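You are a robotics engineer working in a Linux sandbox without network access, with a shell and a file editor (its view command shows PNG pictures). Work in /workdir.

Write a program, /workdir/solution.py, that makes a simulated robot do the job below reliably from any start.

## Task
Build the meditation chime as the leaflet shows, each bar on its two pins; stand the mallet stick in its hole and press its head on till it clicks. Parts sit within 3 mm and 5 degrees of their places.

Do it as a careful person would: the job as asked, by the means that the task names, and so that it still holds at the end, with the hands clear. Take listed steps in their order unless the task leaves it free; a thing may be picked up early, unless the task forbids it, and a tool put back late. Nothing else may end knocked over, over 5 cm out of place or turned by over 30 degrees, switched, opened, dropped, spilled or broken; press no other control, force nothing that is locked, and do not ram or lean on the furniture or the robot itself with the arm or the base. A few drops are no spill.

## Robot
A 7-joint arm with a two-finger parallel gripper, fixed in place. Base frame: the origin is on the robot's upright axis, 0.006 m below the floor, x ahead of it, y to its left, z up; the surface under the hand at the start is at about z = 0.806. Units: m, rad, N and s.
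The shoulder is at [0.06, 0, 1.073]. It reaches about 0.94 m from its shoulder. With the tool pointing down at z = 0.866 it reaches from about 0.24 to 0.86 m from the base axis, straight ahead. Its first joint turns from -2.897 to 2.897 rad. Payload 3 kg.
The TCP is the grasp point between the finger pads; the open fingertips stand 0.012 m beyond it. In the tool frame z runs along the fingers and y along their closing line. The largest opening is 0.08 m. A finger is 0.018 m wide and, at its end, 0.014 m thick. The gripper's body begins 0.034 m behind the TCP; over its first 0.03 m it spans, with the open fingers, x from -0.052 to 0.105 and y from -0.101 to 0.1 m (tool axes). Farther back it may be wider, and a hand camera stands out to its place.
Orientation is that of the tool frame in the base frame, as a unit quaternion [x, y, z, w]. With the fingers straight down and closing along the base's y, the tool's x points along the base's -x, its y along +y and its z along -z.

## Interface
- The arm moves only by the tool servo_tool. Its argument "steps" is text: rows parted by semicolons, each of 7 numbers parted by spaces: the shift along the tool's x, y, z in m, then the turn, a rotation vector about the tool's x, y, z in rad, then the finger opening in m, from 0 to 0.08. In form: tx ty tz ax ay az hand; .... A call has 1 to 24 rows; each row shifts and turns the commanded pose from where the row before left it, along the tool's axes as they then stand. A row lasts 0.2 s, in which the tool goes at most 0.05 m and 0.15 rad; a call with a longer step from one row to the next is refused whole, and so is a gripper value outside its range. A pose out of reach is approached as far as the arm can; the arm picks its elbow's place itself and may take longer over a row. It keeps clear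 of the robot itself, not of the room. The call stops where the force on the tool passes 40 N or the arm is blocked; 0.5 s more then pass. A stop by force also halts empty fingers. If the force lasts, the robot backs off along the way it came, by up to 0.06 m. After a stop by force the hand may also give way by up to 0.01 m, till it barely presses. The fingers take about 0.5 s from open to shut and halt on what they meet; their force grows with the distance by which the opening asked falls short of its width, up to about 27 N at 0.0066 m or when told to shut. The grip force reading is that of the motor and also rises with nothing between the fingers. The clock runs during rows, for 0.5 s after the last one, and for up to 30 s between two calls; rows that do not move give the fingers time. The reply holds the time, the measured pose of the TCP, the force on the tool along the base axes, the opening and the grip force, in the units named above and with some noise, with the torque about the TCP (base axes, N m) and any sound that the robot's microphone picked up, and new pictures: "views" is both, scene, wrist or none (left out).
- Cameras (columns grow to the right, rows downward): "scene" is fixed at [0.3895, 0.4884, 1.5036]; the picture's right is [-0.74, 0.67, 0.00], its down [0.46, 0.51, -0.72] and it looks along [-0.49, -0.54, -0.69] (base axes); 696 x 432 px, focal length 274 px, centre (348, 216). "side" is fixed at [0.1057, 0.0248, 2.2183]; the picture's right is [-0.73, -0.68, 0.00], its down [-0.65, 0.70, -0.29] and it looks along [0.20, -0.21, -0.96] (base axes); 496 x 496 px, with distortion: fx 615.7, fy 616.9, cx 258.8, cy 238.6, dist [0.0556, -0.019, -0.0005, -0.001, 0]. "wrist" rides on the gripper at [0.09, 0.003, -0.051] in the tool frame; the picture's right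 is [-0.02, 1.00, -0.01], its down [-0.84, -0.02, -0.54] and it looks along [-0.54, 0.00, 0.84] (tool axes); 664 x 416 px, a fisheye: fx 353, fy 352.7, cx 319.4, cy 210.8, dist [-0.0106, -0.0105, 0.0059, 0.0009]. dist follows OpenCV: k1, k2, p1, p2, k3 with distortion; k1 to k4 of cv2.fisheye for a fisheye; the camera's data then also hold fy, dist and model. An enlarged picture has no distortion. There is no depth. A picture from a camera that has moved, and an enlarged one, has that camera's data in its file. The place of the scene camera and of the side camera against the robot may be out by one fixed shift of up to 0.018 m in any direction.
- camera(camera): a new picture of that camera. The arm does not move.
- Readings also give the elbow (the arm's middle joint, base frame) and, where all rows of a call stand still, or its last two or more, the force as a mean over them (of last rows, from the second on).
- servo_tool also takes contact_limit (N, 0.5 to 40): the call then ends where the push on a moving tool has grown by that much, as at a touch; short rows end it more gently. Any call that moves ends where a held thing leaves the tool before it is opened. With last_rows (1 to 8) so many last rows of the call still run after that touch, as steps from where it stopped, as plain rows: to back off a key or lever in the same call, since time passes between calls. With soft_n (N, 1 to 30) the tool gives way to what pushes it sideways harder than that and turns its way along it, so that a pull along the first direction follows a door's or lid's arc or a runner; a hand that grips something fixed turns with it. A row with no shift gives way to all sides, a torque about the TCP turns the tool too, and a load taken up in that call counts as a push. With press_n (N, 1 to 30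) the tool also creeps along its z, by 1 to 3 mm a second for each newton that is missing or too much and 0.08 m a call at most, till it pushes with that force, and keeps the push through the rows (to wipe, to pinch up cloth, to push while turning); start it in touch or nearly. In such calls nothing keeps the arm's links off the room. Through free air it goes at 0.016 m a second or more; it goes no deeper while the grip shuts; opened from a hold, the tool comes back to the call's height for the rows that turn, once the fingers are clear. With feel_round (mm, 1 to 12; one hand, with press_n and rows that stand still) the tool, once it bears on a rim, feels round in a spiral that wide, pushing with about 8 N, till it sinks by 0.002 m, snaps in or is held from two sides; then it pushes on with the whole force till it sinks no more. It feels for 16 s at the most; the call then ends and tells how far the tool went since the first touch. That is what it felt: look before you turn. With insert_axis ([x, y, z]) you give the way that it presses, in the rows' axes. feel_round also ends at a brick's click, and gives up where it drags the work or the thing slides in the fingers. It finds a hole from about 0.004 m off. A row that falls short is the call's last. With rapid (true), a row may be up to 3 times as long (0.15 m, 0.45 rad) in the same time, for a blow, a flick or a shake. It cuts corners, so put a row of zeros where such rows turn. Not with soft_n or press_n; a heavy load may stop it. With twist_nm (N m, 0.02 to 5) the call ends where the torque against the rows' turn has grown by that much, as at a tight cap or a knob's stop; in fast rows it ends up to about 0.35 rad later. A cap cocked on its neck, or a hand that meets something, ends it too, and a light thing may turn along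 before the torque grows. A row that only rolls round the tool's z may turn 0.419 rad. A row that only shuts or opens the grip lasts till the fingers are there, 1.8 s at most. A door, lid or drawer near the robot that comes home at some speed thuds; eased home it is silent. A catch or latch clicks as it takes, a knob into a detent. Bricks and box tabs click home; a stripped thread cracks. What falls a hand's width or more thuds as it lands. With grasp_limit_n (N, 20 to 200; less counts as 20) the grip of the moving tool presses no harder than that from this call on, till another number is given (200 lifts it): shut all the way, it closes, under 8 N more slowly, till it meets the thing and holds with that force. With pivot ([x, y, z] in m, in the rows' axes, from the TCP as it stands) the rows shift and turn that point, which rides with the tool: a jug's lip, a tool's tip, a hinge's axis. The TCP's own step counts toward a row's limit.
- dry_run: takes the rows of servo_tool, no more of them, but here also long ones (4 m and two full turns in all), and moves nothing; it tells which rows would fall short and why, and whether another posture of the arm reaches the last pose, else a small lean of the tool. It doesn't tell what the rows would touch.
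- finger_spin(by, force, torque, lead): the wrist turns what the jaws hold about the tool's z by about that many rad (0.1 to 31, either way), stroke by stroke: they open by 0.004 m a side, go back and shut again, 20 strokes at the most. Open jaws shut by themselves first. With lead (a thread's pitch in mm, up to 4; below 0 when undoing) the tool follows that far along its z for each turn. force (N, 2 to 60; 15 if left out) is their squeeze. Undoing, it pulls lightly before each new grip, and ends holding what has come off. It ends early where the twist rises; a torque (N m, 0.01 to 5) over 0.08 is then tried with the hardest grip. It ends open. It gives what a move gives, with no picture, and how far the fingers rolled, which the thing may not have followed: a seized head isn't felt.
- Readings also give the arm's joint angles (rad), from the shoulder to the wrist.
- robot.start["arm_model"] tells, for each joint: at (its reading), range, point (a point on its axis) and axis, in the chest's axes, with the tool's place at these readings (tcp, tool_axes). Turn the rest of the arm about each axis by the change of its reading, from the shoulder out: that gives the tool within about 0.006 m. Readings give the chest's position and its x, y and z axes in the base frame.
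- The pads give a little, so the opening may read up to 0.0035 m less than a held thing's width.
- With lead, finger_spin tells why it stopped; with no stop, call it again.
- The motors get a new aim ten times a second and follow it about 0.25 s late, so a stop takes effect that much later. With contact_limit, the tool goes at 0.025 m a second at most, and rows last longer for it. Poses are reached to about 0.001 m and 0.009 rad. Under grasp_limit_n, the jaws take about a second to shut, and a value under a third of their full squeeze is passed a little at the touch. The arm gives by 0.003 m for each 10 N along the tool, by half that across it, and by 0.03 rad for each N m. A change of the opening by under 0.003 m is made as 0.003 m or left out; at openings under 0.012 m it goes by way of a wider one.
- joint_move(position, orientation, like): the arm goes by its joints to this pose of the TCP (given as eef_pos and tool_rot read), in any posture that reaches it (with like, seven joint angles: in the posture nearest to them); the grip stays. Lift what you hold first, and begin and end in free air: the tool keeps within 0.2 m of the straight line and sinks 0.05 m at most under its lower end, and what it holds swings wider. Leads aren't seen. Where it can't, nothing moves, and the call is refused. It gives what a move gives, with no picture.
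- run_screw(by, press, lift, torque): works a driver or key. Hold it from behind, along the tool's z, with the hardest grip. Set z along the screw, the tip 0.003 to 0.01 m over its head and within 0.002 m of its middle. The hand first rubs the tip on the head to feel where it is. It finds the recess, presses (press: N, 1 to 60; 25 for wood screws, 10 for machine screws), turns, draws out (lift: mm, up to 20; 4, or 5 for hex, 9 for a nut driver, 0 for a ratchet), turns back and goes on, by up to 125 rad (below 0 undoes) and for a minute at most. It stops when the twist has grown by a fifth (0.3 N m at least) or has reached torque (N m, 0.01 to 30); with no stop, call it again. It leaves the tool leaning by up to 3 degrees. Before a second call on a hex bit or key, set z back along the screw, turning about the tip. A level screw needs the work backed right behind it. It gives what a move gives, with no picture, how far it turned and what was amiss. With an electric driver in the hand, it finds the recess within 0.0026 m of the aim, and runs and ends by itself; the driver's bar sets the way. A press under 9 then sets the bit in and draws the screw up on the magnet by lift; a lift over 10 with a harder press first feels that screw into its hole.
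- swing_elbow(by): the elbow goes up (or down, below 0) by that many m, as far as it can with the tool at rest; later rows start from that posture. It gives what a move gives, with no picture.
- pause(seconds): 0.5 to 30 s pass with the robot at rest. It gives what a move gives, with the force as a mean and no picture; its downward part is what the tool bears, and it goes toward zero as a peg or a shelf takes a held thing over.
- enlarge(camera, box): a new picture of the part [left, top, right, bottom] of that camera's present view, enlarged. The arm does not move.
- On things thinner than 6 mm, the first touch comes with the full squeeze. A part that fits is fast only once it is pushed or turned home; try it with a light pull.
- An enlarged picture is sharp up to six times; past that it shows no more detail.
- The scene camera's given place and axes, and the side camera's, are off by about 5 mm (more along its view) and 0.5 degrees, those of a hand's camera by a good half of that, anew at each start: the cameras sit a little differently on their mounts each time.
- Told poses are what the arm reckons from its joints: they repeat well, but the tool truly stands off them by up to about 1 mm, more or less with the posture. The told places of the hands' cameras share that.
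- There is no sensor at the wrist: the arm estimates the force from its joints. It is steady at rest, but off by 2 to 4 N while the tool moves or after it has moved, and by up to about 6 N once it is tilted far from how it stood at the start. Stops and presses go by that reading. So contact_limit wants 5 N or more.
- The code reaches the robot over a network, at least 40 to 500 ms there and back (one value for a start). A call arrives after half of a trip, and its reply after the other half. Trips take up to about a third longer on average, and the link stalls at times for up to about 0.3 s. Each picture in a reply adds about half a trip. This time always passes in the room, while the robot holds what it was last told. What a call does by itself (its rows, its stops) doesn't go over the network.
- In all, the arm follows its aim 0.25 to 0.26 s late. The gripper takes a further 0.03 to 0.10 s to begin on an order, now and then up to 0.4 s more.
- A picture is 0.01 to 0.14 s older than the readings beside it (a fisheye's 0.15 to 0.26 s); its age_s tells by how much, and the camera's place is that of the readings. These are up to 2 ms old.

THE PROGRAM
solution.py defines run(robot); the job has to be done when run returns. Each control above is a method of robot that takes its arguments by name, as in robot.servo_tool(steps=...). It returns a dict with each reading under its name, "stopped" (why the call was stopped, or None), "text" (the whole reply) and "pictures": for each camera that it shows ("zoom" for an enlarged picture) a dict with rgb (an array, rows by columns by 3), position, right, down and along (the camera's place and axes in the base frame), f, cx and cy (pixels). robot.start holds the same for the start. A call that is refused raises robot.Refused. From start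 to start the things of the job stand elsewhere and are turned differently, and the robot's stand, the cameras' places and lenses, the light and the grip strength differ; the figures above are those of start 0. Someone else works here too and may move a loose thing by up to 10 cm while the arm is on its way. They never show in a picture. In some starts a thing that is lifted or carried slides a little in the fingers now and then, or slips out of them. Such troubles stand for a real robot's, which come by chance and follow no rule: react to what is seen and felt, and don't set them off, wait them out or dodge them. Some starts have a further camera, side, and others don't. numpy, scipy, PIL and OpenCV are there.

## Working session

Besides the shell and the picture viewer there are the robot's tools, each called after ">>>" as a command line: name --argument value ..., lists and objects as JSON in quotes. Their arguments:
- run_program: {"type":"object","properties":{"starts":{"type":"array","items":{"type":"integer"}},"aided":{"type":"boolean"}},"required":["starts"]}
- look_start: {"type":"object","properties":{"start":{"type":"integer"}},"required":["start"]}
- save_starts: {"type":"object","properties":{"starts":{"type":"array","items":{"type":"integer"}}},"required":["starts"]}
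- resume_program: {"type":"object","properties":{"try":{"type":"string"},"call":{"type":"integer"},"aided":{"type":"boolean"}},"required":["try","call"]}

Start 0 reads:
time: 0.0
eef_pos: [0.1168, -0.4372, 1.1399]
tool_rot: [0.001, 1.0, 0.0, 0.0]
force: [0.0, 0.0, 0.0]
moment: [0.0, 0.0, 0.0]
finger_gap: 0.0799
finger_force: 0.2
joint angles: [-1.398, -0.368, -0.038, 2.279, -0.016, 1.23, -1.426]
elbow: [0.0509, 0.0361, 1.398]
chest position: [0.0, -0.0002, 1.073]
chest axes: [[1.0, 0.0, 0.0], [0.0, 1.0, 0.0], [0.0, 0.0, 1.0]]
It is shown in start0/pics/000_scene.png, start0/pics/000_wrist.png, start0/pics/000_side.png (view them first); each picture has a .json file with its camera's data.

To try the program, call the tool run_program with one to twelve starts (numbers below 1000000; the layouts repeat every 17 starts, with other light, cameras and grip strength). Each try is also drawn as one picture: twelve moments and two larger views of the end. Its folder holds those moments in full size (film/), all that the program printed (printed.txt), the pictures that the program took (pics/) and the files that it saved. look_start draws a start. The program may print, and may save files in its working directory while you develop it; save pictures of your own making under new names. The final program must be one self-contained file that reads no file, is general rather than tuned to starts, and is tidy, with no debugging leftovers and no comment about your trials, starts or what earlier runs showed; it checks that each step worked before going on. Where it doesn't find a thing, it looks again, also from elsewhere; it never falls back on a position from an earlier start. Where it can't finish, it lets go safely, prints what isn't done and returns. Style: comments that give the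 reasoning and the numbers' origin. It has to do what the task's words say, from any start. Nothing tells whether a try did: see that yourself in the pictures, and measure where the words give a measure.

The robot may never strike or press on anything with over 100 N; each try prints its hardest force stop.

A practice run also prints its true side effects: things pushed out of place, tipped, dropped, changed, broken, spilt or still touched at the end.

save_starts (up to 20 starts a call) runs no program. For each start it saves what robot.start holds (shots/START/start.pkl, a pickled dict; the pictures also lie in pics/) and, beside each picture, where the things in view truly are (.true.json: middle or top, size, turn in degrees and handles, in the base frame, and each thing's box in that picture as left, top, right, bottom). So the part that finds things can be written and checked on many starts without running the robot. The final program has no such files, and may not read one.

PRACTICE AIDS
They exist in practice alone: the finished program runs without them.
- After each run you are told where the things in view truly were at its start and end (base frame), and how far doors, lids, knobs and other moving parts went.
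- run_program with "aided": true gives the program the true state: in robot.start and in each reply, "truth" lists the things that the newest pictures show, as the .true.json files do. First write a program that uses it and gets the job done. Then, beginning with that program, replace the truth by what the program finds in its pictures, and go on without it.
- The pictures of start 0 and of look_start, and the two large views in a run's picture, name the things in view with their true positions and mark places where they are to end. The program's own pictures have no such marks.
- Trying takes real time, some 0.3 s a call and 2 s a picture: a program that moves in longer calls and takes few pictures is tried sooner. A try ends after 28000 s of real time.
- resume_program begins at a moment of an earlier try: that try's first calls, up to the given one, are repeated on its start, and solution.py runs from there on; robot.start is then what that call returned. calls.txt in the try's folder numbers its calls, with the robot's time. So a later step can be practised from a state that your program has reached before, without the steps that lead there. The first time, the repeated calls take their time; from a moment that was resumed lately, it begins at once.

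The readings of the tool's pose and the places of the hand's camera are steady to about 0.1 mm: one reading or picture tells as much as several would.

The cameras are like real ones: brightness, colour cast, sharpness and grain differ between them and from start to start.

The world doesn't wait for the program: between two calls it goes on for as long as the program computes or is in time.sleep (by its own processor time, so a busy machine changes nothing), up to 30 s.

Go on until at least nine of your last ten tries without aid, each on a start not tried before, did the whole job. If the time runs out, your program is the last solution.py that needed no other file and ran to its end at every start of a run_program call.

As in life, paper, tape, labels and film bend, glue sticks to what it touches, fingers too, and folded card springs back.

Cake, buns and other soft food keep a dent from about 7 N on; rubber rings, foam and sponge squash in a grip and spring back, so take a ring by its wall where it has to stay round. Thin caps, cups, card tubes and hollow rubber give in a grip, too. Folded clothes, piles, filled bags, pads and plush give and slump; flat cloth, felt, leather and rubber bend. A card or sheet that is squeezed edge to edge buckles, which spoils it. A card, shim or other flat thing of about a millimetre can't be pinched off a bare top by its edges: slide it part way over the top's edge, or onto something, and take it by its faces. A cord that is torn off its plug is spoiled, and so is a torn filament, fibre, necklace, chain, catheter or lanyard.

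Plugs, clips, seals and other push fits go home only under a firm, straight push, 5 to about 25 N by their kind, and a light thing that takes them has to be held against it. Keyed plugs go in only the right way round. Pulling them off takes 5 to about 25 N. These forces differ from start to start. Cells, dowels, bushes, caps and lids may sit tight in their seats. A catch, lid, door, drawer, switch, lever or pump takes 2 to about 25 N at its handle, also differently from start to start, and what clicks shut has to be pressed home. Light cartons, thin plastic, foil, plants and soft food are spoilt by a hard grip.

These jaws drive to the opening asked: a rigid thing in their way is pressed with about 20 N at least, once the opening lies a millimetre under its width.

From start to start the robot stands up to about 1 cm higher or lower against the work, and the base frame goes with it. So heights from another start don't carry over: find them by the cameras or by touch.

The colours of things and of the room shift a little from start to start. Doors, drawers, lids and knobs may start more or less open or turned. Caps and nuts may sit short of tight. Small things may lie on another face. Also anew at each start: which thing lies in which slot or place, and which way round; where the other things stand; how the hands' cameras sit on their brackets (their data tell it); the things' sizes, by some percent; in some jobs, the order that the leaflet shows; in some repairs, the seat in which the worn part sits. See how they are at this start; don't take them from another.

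```bash
cd /workdir && ls -laR . | head -50 && cat start0/pics/*.json; nproc; free -g; python3 -V
```

```text
.:
total 16
drwxr-xr-x  4 agent agent 4096 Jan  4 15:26 .
drwxr-xr-x 22 root  root  4096 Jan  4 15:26 ..
drwxr-xr-x  2 agent agent 4096 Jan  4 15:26 pics
drwxr-xr-x  3 agent agent 4096 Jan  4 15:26 start0

./pics:
total 8
drwxr-xr-x 2 agent agent 4096 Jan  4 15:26 .
drwxr-xr-x 4 agent agent 4096 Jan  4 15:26 ..

./start0:
total 12
drwxr-xr-x 3 agent agent 4096 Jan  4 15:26 .
drwxr-xr-x 4 agent agent 4096 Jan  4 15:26 ..
drwxr-xr-x 2 agent agent 4096 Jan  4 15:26 pics

./start0/pics:
total 1288
drwxr-xr-x 2 agent agent   4096 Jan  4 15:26 .
drwxr-xr-x 3 agent agent   4096 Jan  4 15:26 ..
-rw-r--r-- 1 agent agent    196 Jan  1  1970 000_scene.json
-rw-r--r-- 1 agent agent 507756 Jan  1  1970 000_scene.png
-rw-r--r-- 1 agent agent    277 Jan  1  1970 000_side.json
-rw-r--r-- 1 agent agent 360764 Jan  1  1970 000_side.png
-rw-r--r-- 1 agent agent    277 Jan  1  1970 000_wrist.json
-rw-r--r-- 1 agent agent 422730 Jan  1  1970 000_wrist.png
{"position": [0.3895, 0.4884, 1.5036], "right": [-0.7416, 0.6708, 0.0], "down": [0.4629, 0.5117, -0.7238], "along": [-0.4855, -0.5368, -0.69], "f": 273.9, "cx": 348.0, "cy": 216.0, "age_s": 0.066}{"position": [0.1057, 0.0248, 2.2183], "right": [-0.7339, -0.6793, 0.0], "down": [-0.6502, 0.7025, -0.2893], "along": [0.1965, -0.2123, -0.9572], "f": 615.7, "cx": 258.8, "cy": 238.6, "fy": 616.9, "dist": [0.0556, -0.019, -0.0005, -0.001, 0], "model": "radial", "age_s": 0.111}{"position": [0.0279, -0.4345, 1.1913], "right": [0.0189, 0.9998, 0.0069], "down": [0.8406, -0.0197, 0.5413], "along": [0.5413, -0.0044, -0.8408], "f": 353.0, "cx": 319.4, "cy": 210.8, "fy": 352.7, "dist": [-0.0106, -0.0105, 0.0059, 0.0009], "model": "fisheye", "age_s":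 0.236}2
               total        used        free      shared  buff/cache   available
Mem:               3           0           3           0           0           3
Swap:              0           0           0
Python 3.13.15
```

View /workdir/start0/pics/000_scene.png

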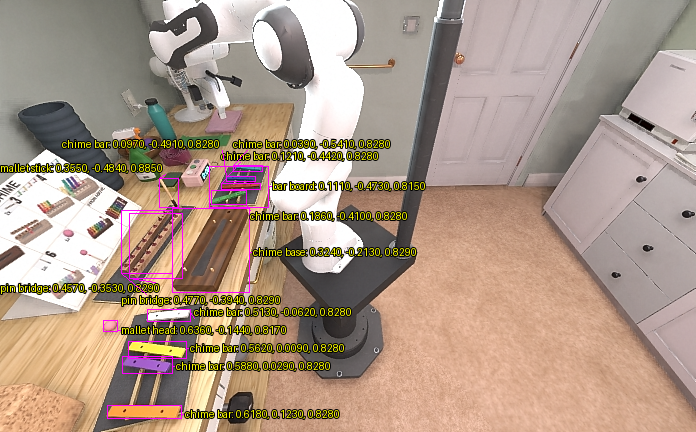

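View /workdir/start0/pics/000_wrist.png

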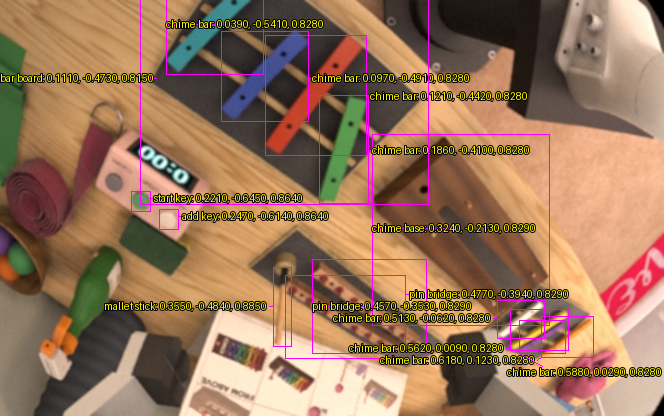

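View /workdir/start0/pics/000_side.png

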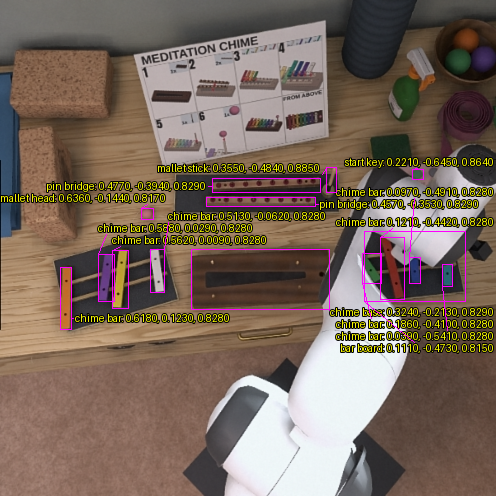

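>>> save_starts --starts '[0,1,2,3,4,5,6,7,8,9,10,11,12,13,14,15,16]'

```text
shots/0: start.pkl, pics/000_scene.true.json, pics/000_wrist.true.json, pics/000_side.true.json
shots/1: start.pkl, pics/000_scene.true.json, pics/000_wrist.true.json, pics/000_side.true.json
shots/2: start.pkl, pics/000_scene.true.json, pics/000_wrist.true.json, pics/000_side.true.json
shots/3: start.pkl, pics/000_scene.true.json, pics/000_wrist.true.json, pics/000_side.true.json
shots/4: start.pkl, pics/000_scene.true.json, pics/000_wrist.true.json, pics/000_side.true.json
shots/5: start.pkl, pics/000_scene.true.json, pics/000_wrist.true.json, pics/000_side.true.json
shots/6: start.pkl, pics/000_scene.true.json, pics/000_wrist.true.json, pics/000_side.true.json
shots/7: start.pkl, pics/000_scene.true.json, pics/000_wrist.true.json, pics/000_side.true.json
shots/8: start.pkl, pics/000_scene.true.json, pics/000_wrist.true.json, pics/000_side.true.json
shots/9: start.pkl, pics/000_scene.true.json, pics/000_wrist.true.json, pics/000_side.true.json
shots/10: start.pkl, pics/000_scene.true.json, pics/000_wrist.true.json, pics/000_side.true.json
shots/11: start.pkl, pics/000_scene.true.json, pics/000_wrist.true.json, pics/000_side.true.json
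shots/12: start.pkl, pics/000_scene.true.json, pics/000_wrist.true.json, pics/000_side.true.json
shots/13: start.pkl, pics/000_scene.true.json, pics/000_wrist.true.json, pics/000_side.true.json
shots/14: start.pkl, pics/000_scene.true.json, pics/000_wrist.true.json, pics/000_side.true.json
shots/15: start.pkl, pics/000_scene.true.json, pics/000_wrist.true.json, pics/000_side.true.json
shots/16: start.pkl, pics/000_scene.true.json, pics/000_wrist.true.json, pics/000_side.true.json
```

```bash
cd /workdir && ls -R shots/0 shots/1 && cat shots/0/pics/000_side.true.json && python3 -c "
import pickle
s=pickle.load(open('shots/0/start.pkl','rb'))
for k,v in s.items():
    if k=='pictures':
        for c,p in v.items(): print(c,{a:(b if a!='rgb' else b.shape) for a,b in p.items()})
    else: print(k,v)
"
```

```text
shots/0:
pics
start.pkl

shots/0/pics:
000_scene.json
000_scene.png
000_scene.true.json
000_side.json
000_side.png
000_side.true.json
000_wrist.json
000_wrist.png
000_wrist.true.json

shots/1:
pics
start.pkl

shots/1/pics:
000_scene.json
000_scene.png
000_scene.true.json
000_side.json
000_side.png
000_side.true.json
000_wrist.json
000_wrist.png
000_wrist.true.json
{"time_s": 0.0, "things": [{"name": "chime base", "centre": [0.324, -0.213, 0.829], "size": [0.317, 0.119, 0.047], "yaw": -134.0, "tilt": 0, "foot_top_z": [0.805, 0.853], "box": [191, 249, 329, 309]}, {"name": "pin bridge", "centre": [0.457, -0.353, 0.829], "size": [0.261, 0.017, 0.033], "yaw": 43.0, "tilt": 0, "foot_top_z": [0.813, 0.846], "box": [206, 197, 315, 206]}, {"name": "pin bridge", "centre": [0.477, -0.394, 0.829], "size": [0.261, 0.017, 0.033], "yaw": 46.0, "tilt": 0, "foot_top_z": [0.813, 0.846], "box": [212, 178, 320, 192]}, {"name": "chime bar", "centre": [0.121, -0.442, 0.828], "size": [0.019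, 0.147, 0.008], "yaw": 53.0, "tilt": 0, "foot_top_z": [0.824, 0.831], "box": [380, 237, 404, 299]}, {"name": "chime bar", "centre": [0.618, 0.123, 0.828], "size": [0.019, 0.141, 0.008], "yaw": -133.0, "tilt": 0, "foot_top_z": [0.824, 0.831], "box": [60, 267, 71, 329]}, {"name": "chime bar", "centre": [0.562, 0.009, 0.828], "size": [0.019, 0.134, 0.008], "yaw": 41.0, "tilt": 0, "foot_top_z": [0.824, 0.831], "box": [112, 250, 128, 308]}, {"name": "chime bar", "centre": [0.186, -0.41, 0.828], "size": [0.019, 0.127, 0.008], "yaw": 75.0, "tilt": 0, "foot_top_z": [0.824, 0.831], "box": [362, 253, 381, 283]}, {"name": "chime bar", "centre": [0.039, -0.541, 0.828], "size": [0.019, 0.121, 0.008], "yaw": -141.0, "tilt": 0, "foot_top_z": [0.824, 0.831], "box": [442, 264, 452, 286]}, {"name": "chime bar", "centre": [0.097, -0.491, 0.828], "size": [0.019, 0.114, 0.008], "yaw": -136.0, "tilt": 0, "foot_top_z": [0.824, 0.831], "box": [409, 257, 420, 283]}, {"name": "chime bar", "centre": [0.588, 0.029, 0.828], "size": [0.019, 0.107, 0.008], "yaw": -141.0, "tilt": 0, "foot_top_z": [0.824, 0.831], "box": [98, 254, 114, 301]}, {"name": "chime bar", "centre": [0.513, -0.062, 0.828], "size": [0.019, 0.1, 0.008], "yaw": 54.0, "tilt": 0, "foot_top_z": [0.824, 0.831], "box": [150, 249, 164, 292]}, {"name": "mallet stick", "centre": [0.355, -0.484, 0.885], "size": [0.011, 0.011, 0.144], "yaw": -35.0, "tilt": 0, "foot_top_z": [0.813, 0.957], "box": [326, 167, 336, 192]}, {"name": "mallet head", "centre": [0.636, -0.144, 0.817], "size": [0.027, 0.026, 0.023], "yaw": -89.0, "tilt": 0, "foot_top_z": [0.805, 0.829], "box": [141, 208, 153, 219]}, {"name": "bar board", "centre": [0.111, -0.473, 0.815], "size": [0.26, 0.178, 0.018], "yaw": -130.0, "tilt": 0, "foot_top_z": [0.805, 0.824], "box": [364,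 231, 465, 301]}, {"name": "add key", "centre": [0.247, -0.614, 0.864], "moves": "slides", "axis": [0.0, 0.0, -1.0], "now": -0.0, "shut_open": [0.0, 0.002]}, {"name": "start key", "centre": [0.221, -0.645, 0.864], "moves": "slides", "axis": [0.0, 0.0, -1.0], "now": -0.0, "shut_open": [0.0, 0.002], "box": [412, 169, 423, 179]}]}stopped None
text time: 0.0
eef_pos: [0.1168, -0.4372, 1.1399]
tool_rot: [0.001, 1.0, 0.0, 0.0]
force: [0.0, 0.0, 0.0]
moment: [0.0, 0.0, 0.0]
finger_gap: 0.0799
finger_force: 0.2
joint angles: [-1.398, -0.368, -0.038, 2.279, -0.016, 1.23, -1.426]
elbow: [0.0509, 0.0361, 1.398]
chest position: [0.0, -0.0002, 1.073]
chest axes: [[1.0, 0.0, 0.0], [0.0, 1.0, 0.0], [0.0, 0.0, 1.0]]
time 0.0
eef_pos [0.1168, -0.4372, 1.1399]
tool_rot [0.001, 1.0, 0.0, 0.0]
force [0.0, 0.0, 0.0]
moment [0.0, 0.0, 0.0]
finger_gap 0.0799
finger_force 0.2
joint angles [-1.398, -0.368, -0.038, 2.279, -0.016, 1.23, -1.426]
elbow [0.0509, 0.0361, 1.398]
chest position [0.0, -0.0002, 1.073]
chest axes [[1.0, 0.0, 0.0], [0.0, 1.0, 0.0], [0.0, 0.0, 1.0]]
scene {'position': array([0.3895, 0.4884, 1.5036]), 'right': array([-0.7416,  0.6708,  0.    ]), 'down': array([ 0.4629,  0.5117, -0.7238]), 'along': array([-0.4855, -0.5368, -0.69  ]), 'f': 273.9, 'cx': 348.0, 'cy': 216.0, 'age_s': 0.066, 'rgb': (432, 696, 3)}
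wrist {'position': array([ 0.0279, -0.4345,  1.1913]), 'right': array([0.0189, 0.9998, 0.0069]), 'down': array([ 0.8406, -0.0197,  0.5413]), 'along': array([ 0.5413, -0.0044, -0.8408]), 'f': 353.0, 'cx': 319.4, 'cy': 210.8, 'fy': 352.7, 'dist': array([-0.0106, -0.0105,  0.0059,  0.0009]), 'model': 'fisheye', 'age_s': 0.236, 'rgb': (416, 664, 3)}
side {'position': array([0.1057, 0.0248, 2.2183]), 'right': array([-0.7339, -0.6793,  0.    ]), 'down': array([-0.6502,  0.7025, -0.2893]), 'along': array([ 0.1965, -0.2123, -0.9572]), 'f': 615.7, 'cx': 258.8, 'cy': 238.6, 'fy': 616.9, 'dist': array([ 0.0556, -0.019 , -0.0005, -0.001 ,  0.    ]), 'model': 'radial', 'age_s': 0.111, 'rgb': (496, 496, 3)}
arm_model {'at': [-1.39749, -0.36792, -0.0384, 2.27923, -0.01536, 1.23011, -1.42681], 'range': [[-2.86234, 2.86234], [-1.72788, 1.72788], [-2.86234, 2.86234], [0.10472, 3.03687], [-2.86234, 2.86234], [-0.57596, 3.12414], [-3.64774, 2.07694]], 'point': [[0.06, 0.0, 0.0], [0.06, 0.0, 0.0], [0.0404, 0.1119, 0.2949], [0.0505, 0.0356, 0.3245], [0.1046, -0.3501, 0.2739], [0.1046, -0.3501, 0.2739], [0.117, -0.4372, 0.1669]], 'axis': [[0.0, 0.0, 1.0], [0.985, 0.1724, 0.0], [-0.062, 0.3542, 0.9331], [0.9905, 0.1369, 0.0138], [0.1336, -0.933, -0.3341], [0.9899, 0.142, -0.0007], [-0.0007, -0.0002, -1.0]], 'slides': [False, False, False, False, False, False, False], 'tcp': [0.1169, -0.4372, 0.0669], 'tool_axes': [[-1.0, 0.0015, 0.0007], [0.0015, 1.0, -0.0002], [-0.0007, -0.0002, -1.0]]}
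```

```bash
cd /workdir && python3 -c "
import pickle,json,glob
for i in range(17):
    s=pickle.load(open(f'shots/{i}/start.pkl','rb'))
    print('=====',i,s['eef_pos'],s['tool_rot'],list(s['pictures']), s['joint angles'], s['chest position'])
    for c,p in s['pictures'].items(): print('  ',c,p['position'],p['along'],p['f'],p['rgb'].shape,p.get('model'))
    T={}
    for f in glob.glob(f'shots/{i}/pics/*.true.json'):
        for t in json.load(open(f))['things']:
            T[(t['name'],tuple(t['centre']))]=t
    for k in sorted(T, key=lambda k:(k[0],-T[k].get('size',[0,0])[1])):
        t=T[k]
        if 'size' in t: print('     ',t['name'],t['centre'],t['size'],t['yaw'],t['tilt'],t['foot_top_z'],{a:b for a,b in t.items() if a not in('name','centre','size','yaw','tilt','foot_top_z','box')})
" > all.txt; head -120 all.txt; grep ===== all.txt
```

```text
===== 0 [0.1168, -0.4372, 1.1399] [0.001, 1.0, 0.0, 0.0] ['scene', 'wrist', 'side'] [-1.398, -0.368, -0.038, 2.279, -0.016, 1.23, -1.426] [0.0, -0.0002, 1.073]
   scene [0.3895 0.4884 1.5036] [-0.4855 -0.5368 -0.69  ] 273.9 (432, 696, 3) None
   wrist [ 0.0279 -0.4345  1.1913] [ 0.5413 -0.0044 -0.8408] 353.0 (416, 664, 3) fisheye
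   side [0.1057 0.0248 2.2183] [ 0.1965 -0.2123 -0.9572] 615.7 (496, 496, 3) radial
      bar board [0.111, -0.473, 0.815] [0.26, 0.178, 0.018] -130.0 0 [0.805, 0.824] {}
      chime bar [0.121, -0.442, 0.828] [0.019, 0.147, 0.008] 53.0 0 [0.824, 0.831] {}
      chime bar [0.618, 0.123, 0.828] [0.019, 0.141, 0.008] -133.0 0 [0.824, 0.831] {}
      chime bar [0.562, 0.009, 0.828] [0.019, 0.134, 0.008] 41.0 0 [0.824, 0.831] {}
      chime bar [0.186, -0.41, 0.828] [0.019, 0.127, 0.008] 75.0 0 [0.824, 0.831] {}
      chime bar [0.039, -0.541, 0.828] [0.019, 0.121, 0.008] -141.0 0 [0.824, 0.831] {}
      chime bar [0.097, -0.491, 0.828] [0.019, 0.114, 0.008] -136.0 0 [0.824, 0.831] {}
      chime bar [0.588, 0.029, 0.828] [0.019, 0.107, 0.008] -141.0 0 [0.824, 0.831] {}
      chime bar [0.513, -0.062, 0.828] [0.019, 0.1, 0.008] 54.0 0 [0.824, 0.831] {}
      chime base [0.324, -0.213, 0.829] [0.317, 0.119, 0.047] -134.0 0 [0.805, 0.853] {}
      mallet head [0.636, -0.144, 0.817] [0.027, 0.026, 0.023] -89.0 0 [0.805, 0.829] {}
      mallet stick [0.355, -0.484, 0.885] [0.011, 0.011, 0.144] -35.0 0 [0.813, 0.957] {}
      pin bridge [0.457, -0.353, 0.829] [0.261, 0.017, 0.033] 43.0 0 [0.813, 0.846] {}
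      pin bridge [0.477, -0.394, 0.829] [0.261, 0.017, 0.033] 46.0 0 [0.813, 0.846] {}
===== 1 [-0.0638, 0.4714, 1.1156] [0.002, 1.0, 0.0, -0.001] ['scene', 'wrist', 'side'] [0.965, -0.311, 0.789, 2.185, 0.239, 1.187, 1.641] [-0.0001, -0.0002, 1.0729]
   scene [0.2157 0.643  1.4959] [-0.1985 -0.3245 -0.9248] 288.0 (432, 696, 3) None
   wrist [-0.1495  0.4661  1.1694] [ 0.5315  0.0084 -0.847 ] 340.9 (416, 664, 3) fisheye
   side [0.2022 0.391  1.9204] [ 0.1747 -0.0251 -0.9843] 468.7 (496, 496, 3) radial
      bar board [0.149, 0.658, 0.812] [0.253, 0.192, 0.018] -44.0 0 [0.803, 0.821] {}
      chime bar [0.077, 0.726, 0.825] [0.021, 0.161, 0.008] -50.0 0 [0.821, 0.829] {}
      chime bar [0.631, 0.212, 0.825] [0.021, 0.154, 0.008] 126.0 0 [0.821, 0.829] {}
      chime bar [0.176, 0.612, 0.825] [0.021, 0.146, 0.008] -42.0 0 [0.821, 0.829] {}
      chime bar [0.684, 0.139, 0.825] [0.021, 0.139, 0.008] 132.0 0 [0.821, 0.829] {}
      chime bar [0.59, 0.305, 0.825] [0.021, 0.132, 0.008] 114.0 0 [0.821, 0.829] {}
      chime bar [0.127, 0.66, 0.825] [0.021, 0.124, 0.008] -58.0 0 [0.821, 0.829] {}
      chime bar [0.232, 0.598, 0.825] [0.021, 0.117, 0.008] 141.0 0 [0.821, 0.829] {}
      chime bar [0.668, 0.191, 0.825] [0.021, 0.11, 0.008] 122.0 0 [0.821, 0.829] {}
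      chime base [0.387, 0.442, 0.829] [0.346, 0.13, 0.051] -43.0 0 [0.803, 0.854] {}
      mallet head [0.363, 0.721, 0.824] [0.029, 0.029, 0.026] 47.0 0 [0.811, 0.837] {}
      mallet stick [0.663, 0.461, 0.89] [0.012, 0.012, 0.157] -82.0 0 [0.811, 0.969] {}
      pin bridge [0.525, 0.58, 0.829] [0.285, 0.019, 0.036] 130.0 0 [0.811, 0.847] {}
      pin bridge [0.556, 0.604, 0.829] [0.285, 0.019, 0.036] -52.0 0 [0.811, 0.847] {}
===== 2 [0.3725, 0.3111, 1.1305] [0.0, 1.0, 0.0, 0.0] ['scene', 'wrist', 'side'] [0.775, -0.363, 0.009, 2.3, 0.003, 1.204, 0.78] [0.0, 0.0, 1.073]
   scene [0.2168 0.637  1.3436] [-0.1499 -0.604  -0.7828] 240.6 (432, 696, 3) None
   wrist [0.2866 0.3096 1.1796] [ 0.5095 -0.0186 -0.8603] 321.6 (416, 664, 3) fisheye
   side [0.1934 0.4351 1.928 ] [ 0.1982 -0.0608 -0.9783] 405.9 (496, 496, 3) radial
      bar board [0.675, 0.342, 0.817] [0.257, 0.187, 0.017] 0.0 0 [0.808, 0.826] {}
      bridge board [0.324, 0.566, 0.822] [0.416, 0.109, 0.028] -2.0 0 [0.808, 0.836] {}
      chime bar [0.63, 0.344, 0.83] [0.02, 0.152, 0.008] -22.0 0 [0.826, 0.833] {}
      chime bar [0.07, 0.375, 0.83] [0.02, 0.145, 0.008] -13.0 0 [0.826, 0.833] {}
      chime bar [0.126, 0.398, 0.83] [0.02, 0.138, 0.008] -5.0 0 [0.826, 0.833] {}
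      chime bar [0.785, 0.328, 0.83] [0.02, 0.131, 0.008] 4.0 0 [0.826, 0.833] {}
      chime bar [-0.072, 0.362, 0.83] [0.02, 0.124, 0.008] 6.0 0 [0.826, 0.833] {}
      chime bar [-0.011, 0.362, 0.83] [0.02, 0.117, 0.008] 18.0 0 [0.826, 0.833] {}
      chime bar [0.716, 0.353, 0.83] [0.02, 0.11, 0.008] -172.0 0 [0.826, 0.833] {}
      chime bar [0.583, 0.355, 0.83] [0.02, 0.103, 0.008] 147.0 0 [0.826, 0.833] {}
      chime base [0.355, 0.349, 0.833] [0.327, 0.123, 0.048] -4.0 0 [0.808, 0.857] {}
      mallet head [0.055, 0.651, 0.82] [0.028, 0.027, 0.024] -43.0 0 [0.808, 0.832] {}
      mallet stick [0.522, 0.565, 0.89] [0.011, 0.011, 0.148] -68.0 0 [0.816, 0.965] {}
      pin bridge [0.327, 0.547, 0.833] [0.269, 0.018, 0.034] -7.0 0 [0.816, 0.85] {}
      pin bridge [0.313, 0.598, 0.833] [0.269, 0.018, 0.034] 1.0 0 [0.816, 0.85] {}
===== 3 [0.047, 0.4268, 1.0585] [0.0, 1.0, -0.001, 0.0] ['scene', 'wrist', 'side'] [1.108, -0.391, 0.466, 2.471, 0.201, 1.033, 1.44] [-0.0, 0.0001, 1.0732]
   scene [0.3934 0.6447 1.4828] [-0.3033 -0.2424 -0.9216] 274.4 (432, 696, 3) None
   wrist [-0.0371  0.4211  1.109 ] [ 0.5431 -0.0653 -0.8372] 327.7 (416, 664, 3) fisheye
   side [0.389  0.4181 1.9247] [-0.1419  0.0382 -0.9891] 427.9 (496, 496, 3) radial
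      bar board [0.091, 0.711, 0.8] [0.259, 0.201, 0.017] -41.0 0 [0.791, 0.808] {}
      chime bar [0.138, 0.69, 0.812] [0.019, 0.149, 0.008] 127.0 0 [0.808, 0.816] {}
      chime bar [0.535, 0.237, 0.812] [0.019, 0.142, 0.008] 147.0 0 [0.808, 0.816] {}
      chime bar [0.616, 0.13, 0.812] [0.019, 0.135, 0.008] -55.0 0 [0.808, 0.816] {}
      chime bar [0.017, 0.753, 0.812] [0.019, 0.128, 0.008] 146.0 0 [0.808, 0.816] {}
      chime bar [0.145, 0.65, 0.812] [0.019, 0.121, 0.008] 131.0 0 [0.808, 0.816] {}
      chime bar [0.578, 0.179, 0.812] [0.019, 0.115, 0.008] 124.0 0 [0.808, 0.816] {}
      chime bar [0.478, 0.245, 0.812] [0.019, 0.108, 0.008] 132.0 0 [0.808, 0.816] {}
      chime bar [0.088, 0.729, 0.812] [0.019, 0.101, 0.008] -30.0 0 [0.808, 0.816] {}
      chime base [0.338, 0.478, 0.815] [0.319, 0.12, 0.047] -50.0 0 [0.791, 0.839] {}
      mallet head [0.462, 0.491, 0.803] [0.027, 0.026, 0.024] -71.0 0 [0.791, 0.815] {}
      mallet stick [0.581, 0.476, 0.872] [0.011, 0.011, 0.145] 121.0 0 [0.799, 0.944] {}
      pin bridge [0.466, 0.57, 0.815] [0.263, 0.017, 0.033] -50.0 0 [0.799, 0.832] {}
      pin bridge [0.485, 0.666, 0.815] [0.263, 0.017, 0.033] 136.0 0 [0.799, 0.832] {}
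===== 4 [0.3729, 0.1406, 1.0843] [0.0, 1.0, 0.0, 0.0] ['scene', 'wrist', 'side'] [0.407, -0.663, 0.014, 2.655, 0.009, 1.15, 0.414] [-0.0001, -0.0, 1.073]
   scene [ 0.0526 -0.4848  1.3333] [ 0.1203  0.7036 -0.7003] 299.5 (432, 696, 3) None
   wrist [0.2812 0.14   1.1338] [ 0.5957 -0.0292 -0.8027] 344.4 (416, 664, 3) fisheye
   side [0.4915 0.0792 1.9089] [-0.1191 -0.0589 -0.9911] 390.6 (496, 496, 3) radial
      bar board [0.451, 0.311, 0.804] [0.248, 0.202, 0.018] -99.0 0 [0.795, 0.813] {}
      bridge board [0.621, -0.01, 0.81] [0.429, 0.112, 0.029] -93.0 0 [0.795, 0.824] {}
      chime bar [0.475, 0.407, 0.817] [0.02, 0.157, 0.008] 71.0 0 [0.813, 0.822] {}
      chime bar [0.375, -0.311, 0.817] [0.02, 0.15, 0.008] 101.0 0 [0.813, 0.822] {}
      chime bar [0.453, 0.297, 0.817] [0.02, 0.142, 0.008] -94.0 0 [0.813, 0.822] {}
      chime bar [0.437, 0.215, 0.817] [0.02, 0.135, 0.008] -83.0 0 [0.813, 0.822] {}
      chime bar [0.376, -0.232, 0.817] [0.02, 0.128, 0.008] -104.0 0 [0.813, 0.822] {}
      chime bar [0.445, 0.337, 0.817] [0.02, 0.121, 0.008] 84.0 0 [0.813, 0.822] {}
      chime bar [0.374, -0.409, 0.817] [0.02, 0.114, 0.008] 102.0 0 [0.813, 0.822] {}
      chime bar [0.371, -0.358, 0.817] [0.02, 0.107, 0.008] 90.0 0 [0.813, 0.822] {}
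      chime base [0.421, -0.02, 0.821] [0.337, 0.127, 0.05] -92.0 0 [0.795, 0.846] {}
      mallet head [0.638, 0.271, 0.808] [0.029, 0.028, 0.025] 164.0 0 [0.795, 0.82] {}
      mallet stick [0.611, -0.194, 0.88] [0.011, 0.011, 0.153] 28.0 0 [0.804, 0.957] {}
      pin bridge [0.593, -0.009, 0.821] [0.278, 0.018, 0.035] 87.0 0 [0.804, 0.838] {}
      pin bridge [0.644, -0.004, 0.821] [0.278, 0.018, 0.035] -100.0 0 [0.804, 0.838] {}
===== 5 [0.1556, 0.4705, 1.1307] [0.0, 1.0, 0.0, 0.0] ['scene', 'wrist', 'side'] [1.363, -0.243, 0.005, 2.183, 0.002, 1.201, 1.368] [0.0001, 0.0001, 1.0729]
   scene [0.3916 0.6449 1.3281] [-0.3895 -0.2397 -0.8893] 231.6 (432, 696, 3) None
   wrist [0.0701 0.4757 1.1815] [ 0.5785  0.0541 -0.8138] 309.7 (416, 664, 3) fisheye
   side [-0.1256  0.3964  2.1792] [ 0.3628 -0.0399 -0.931 ] 590.6 (496, 496, 3) radial
      bar board [0.155, 0.621, 0.804] [0.261, 0.194, 0.016] -49.0 0 [0.796, 0.812] {}
      chime bar [0.169, 0.593, 0.816] [0.02, 0.154, 0.008] 132.0 0 [0.812, 0.82] {}
      chime bar [0.08, 0.692, 0.816] [0.02, 0.147, 0.008] 136.0 0 [0.812, 0.82] {}
      chime bar [0.595, 0.173, 0.816] [0.02, 0.14, 0.008] 134.0 0 [0.812, 0.82] {}
      chime bar [0.678, 0.061, 0.816] [0.02, 0.133, 0.008] -47.0 0 [0.812, 0.82] {}
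      chime bar [0.554, 0.212, 0.816] [0.02, 0.126, 0.008] 151.0 0 [0.812, 0.82] {}
      chime bar [0.64, 0.124, 0.816] [0.02, 0.119, 0.008] 145.0 0 [0.812, 0.82] {}
      chime bar [0.206, 0.543, 0.816] [0.02, 0.112, 0.008] 131.0 0 [0.812, 0.82] {}
      chime bar [0.147, 0.655, 0.816] [0.02, 0.105, 0.008] -65.0 0 [0.812, 0.82] {}
      chime base [0.411, 0.385, 0.82] [0.332, 0.125, 0.049] -45.0 0 [0.796, 0.845] {}
      mallet head [0.427, 0.801, 0.808] [0.028, 0.027, 0.024] 95.0 0 [0.796, 0.82] {}
      mallet stick [0.637, 0.351, 0.879] [0.011, 0.011, 0.151] 18.0 0 [0.804, 0.955] {}
      pin bridge [0.518, 0.459, 0.821] [0.274, 0.018, 0.034] 131.0 0 [0.804, 0.838] {}
      pin bridge [0.554, 0.522, 0.821] [0.274, 0.018, 0.034] 130.0 0 [0.804, 0.838] {}
===== 6 [0.0842, 0.3671, 1.112] [0.0, 1.0, 0.0, 0.001] ['scene', 'wrist', 'side'] [1.292, -0.604, 0.187, 2.532, 0.11, 1.206, 1.405] [0.0001, -0.0001, 1.073]
   scene [ 0.3937 -0.6324  1.5055] [-0.2926  0.8164 -0.4979] 313.7 (432, 696, 3) None
   wrist [-0.0033  0.3618  1.1666] [ 0.5612  0.0112 -0.8276] 338.0 (416, 664, 3) fisheye
   side [0.0599 0.4477 1.8549] [ 0.3147 -0.0548 -0.9476] 425.0 (496, 496, 3) radial
      bar board [0.157, 0.683, 0.813] [0.268, 0.203, 0.017] -42.0 0 [0.804, 0.821] {}
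      chime bar [0.16, 0.661, 0.825] [0.019, 0.149, 0.008] 120.0 0 [0.821, 0.829] {}
      chime bar [0.073, 0.753, 0.825] [0.019, 0.142, 0.008] -44.0 0 [0.821, 0.829] {}
      chime bar [0.635, 0.25, 0.825] [0.019, 0.136, 0.008] -19.0 0 [0.821, 0.829] {}
      chime bar [0.728, 0.167, 0.825] [0.019, 0.129, 0.008] 145.0 0 [0.821, 0.829] {}
      chime bar [0.142, 0.69, 0.825] [0.019, 0.122, 0.008] 119.0 0 [0.821, 0.829] {}
===== 0 [0.1168, -0.4372, 1.1399] [0.001, 1.0, 0.0, 0.0] ['scene', 'wrist', 'side'] [-1.398, -0.368, -0.038, 2.279, -0.016, 1.23, -1.426] [0.0, -0.0002, 1.073]
===== 1 [-0.0638, 0.4714, 1.1156] [0.002, 1.0, 0.0, -0.001] ['scene', 'wrist', 'side'] [0.965, -0.311, 0.789, 2.185, 0.239, 1.187, 1.641] [-0.0001, -0.0002, 1.0729]
===== 2 [0.3725, 0.3111, 1.1305] [0.0, 1.0, 0.0, 0.0] ['scene', 'wrist', 'side'] [0.775, -0.363, 0.009, 2.3, 0.003, 1.204, 0.78] [0.0, 0.0, 1.073]
===== 3 [0.047, 0.4268, 1.0585] [0.0, 1.0, -0.001, 0.0] ['scene', 'wrist', 'side'] [1.108, -0.391, 0.466, 2.471, 0.201, 1.033, 1.44] [-0.0, 0.0001, 1.0732]
===== 4 [0.3729, 0.1406, 1.0843] [0.0, 1.0, 0.0, 0.0] ['scene', 'wrist', 'side'] [0.407, -0.663, 0.014, 2.655, 0.009, 1.15, 0.414] [-0.0001, -0.0, 1.073]
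===== 5 [0.1556, 0.4705, 1.1307] [0.0, 1.0, 0.0, 0.0] ['scene', 'wrist', 'side'] [1.363, -0.243, 0.005, 2.183, 0.002, 1.201, 1.368] [0.0001, 0.0001, 1.0729]
===== 6 [0.0842, 0.3671, 1.112] [0.0, 1.0, 0.0, 0.001] ['scene', 'wrist', 'side'] [1.292, -0.604, 0.187, 2.532, 0.11, 1.206, 1.405] [0.0001, -0.0001, 1.073]
===== 7 [0.3206, 0.2982, 1.1194] [0.0, 1.0, 0.001, -0.001] ['scene', 'wrist', 'side'] [1.19, -0.525, -0.295, 2.443, -0.155, 1.21, 0.99] [-0.0, -0.0001, 1.073]
===== 8 [0.3095, 0.4664, 1.0891] [0.0, 1.0, 0.0, 0.0] ['scene', 'wrist', 'side'] [1.045, -0.07, 0.033, 2.103, 0.002, 1.108, 1.077] [0.0001, -0.0, 1.0731]
===== 9 [0.5355, 0.0341, 1.0735] [-0.001, 1.0, 0.0, 0.0] ['scene', 'wrist', 'side'] [0.065, -0.211, 0.007, 2.3, 0.002, 1.052, 0.07] [0.0001, 0.0, 1.0728]
===== 10 [0.3699, 0.1533, 1.0626] [0.0, 1.0, 0.0, 0.0] ['scene', 'wrist', 'side'] [0.442, -0.632, 0.017, 2.691, 0.012, 1.082, 0.45] [-0.0001, 0.0, 1.0731]
===== 11 [0.3986, 0.2763, 1.0686] [-0.001, 1.0, 0.0, 0.0] ['scene', 'wrist', 'side'] [0.648, -0.328, 0.035, 2.429, 0.012, 1.04, 0.674] [0.0001, 0.0, 1.073]
===== 12 [0.427, 0.0424, 1.0912] [0.0, 1.0, 0.0, 0.0] ['scene', 'wrist', 'side'] [0.112, -0.572, 0.003, 2.573, 0.002, 1.141, 0.113] [0.0, 0.0001, 1.0728]
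===== 13 [0.3353, 0.3505, 1.1119] [-0.001, 1.0, -0.001, 0.0] ['scene', 'wrist', 'side'] [0.894, -0.337, 0.01, 2.323, 0.002, 1.157, 0.901] [-0.0002, -0.0001, 1.0729]
===== 14 [0.3308, 0.2987, 1.1364] [0.0, 1.0, 0.0, -0.001] ['scene', 'wrist', 'side'] [0.808, -0.485, 0.021, 2.389, 0.01, 1.237, 0.824] [-0.0002, 0.0, 1.073]
===== 15 [-0.0701, 0.405, 1.0674] [0.0, 1.0, 0.001, 0.0] ['scene', 'wrist', 'side'] [1.44, -0.401, 0.415, 2.464, 0.182, 1.052, 1.735] [-0.0001, 0.0, 1.0729]
===== 16 [0.4301, -0.2118, 1.1074] [0.0, 1.0, 0.0, 0.0] ['scene', 'wrist', 'side'] [-0.194, -0.414, -0.293, 2.386, -0.127, 1.157, -0.412] [-0.0, 0.0001, 1.0729]
```

```bash
cd /workdir && mkdir -p v && python3 -c "
import pickle,numpy as np,cv2
ims=[];ims2=[]
for i in range(17):
    s=pickle.load(open(f'shots/{i}/start.pkl','rb'))
    ims.append(s['pictures']['scene']['rgb']); 
    if 'side' in s['pictures']: ims2.append(s['pictures']['side']['rgb'])
def tile(ims,n,w,h):
    ims=[cv2.resize(x,(w,h)) for x in ims]
    while len(ims)%n: ims.append(ims[0]*0)
    return np.vstack([np.hstack(ims[i:i+n]) for i in range(0,len(ims),n)])
cv2.imwrite('v/scenes.png',tile(ims[:9],3,696,432)[...,::-1])
cv2.imwrite('v/sides.png',tile(ims2[:12],4,496,496)[...,::-1])
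"
```

```text
(no output)
```

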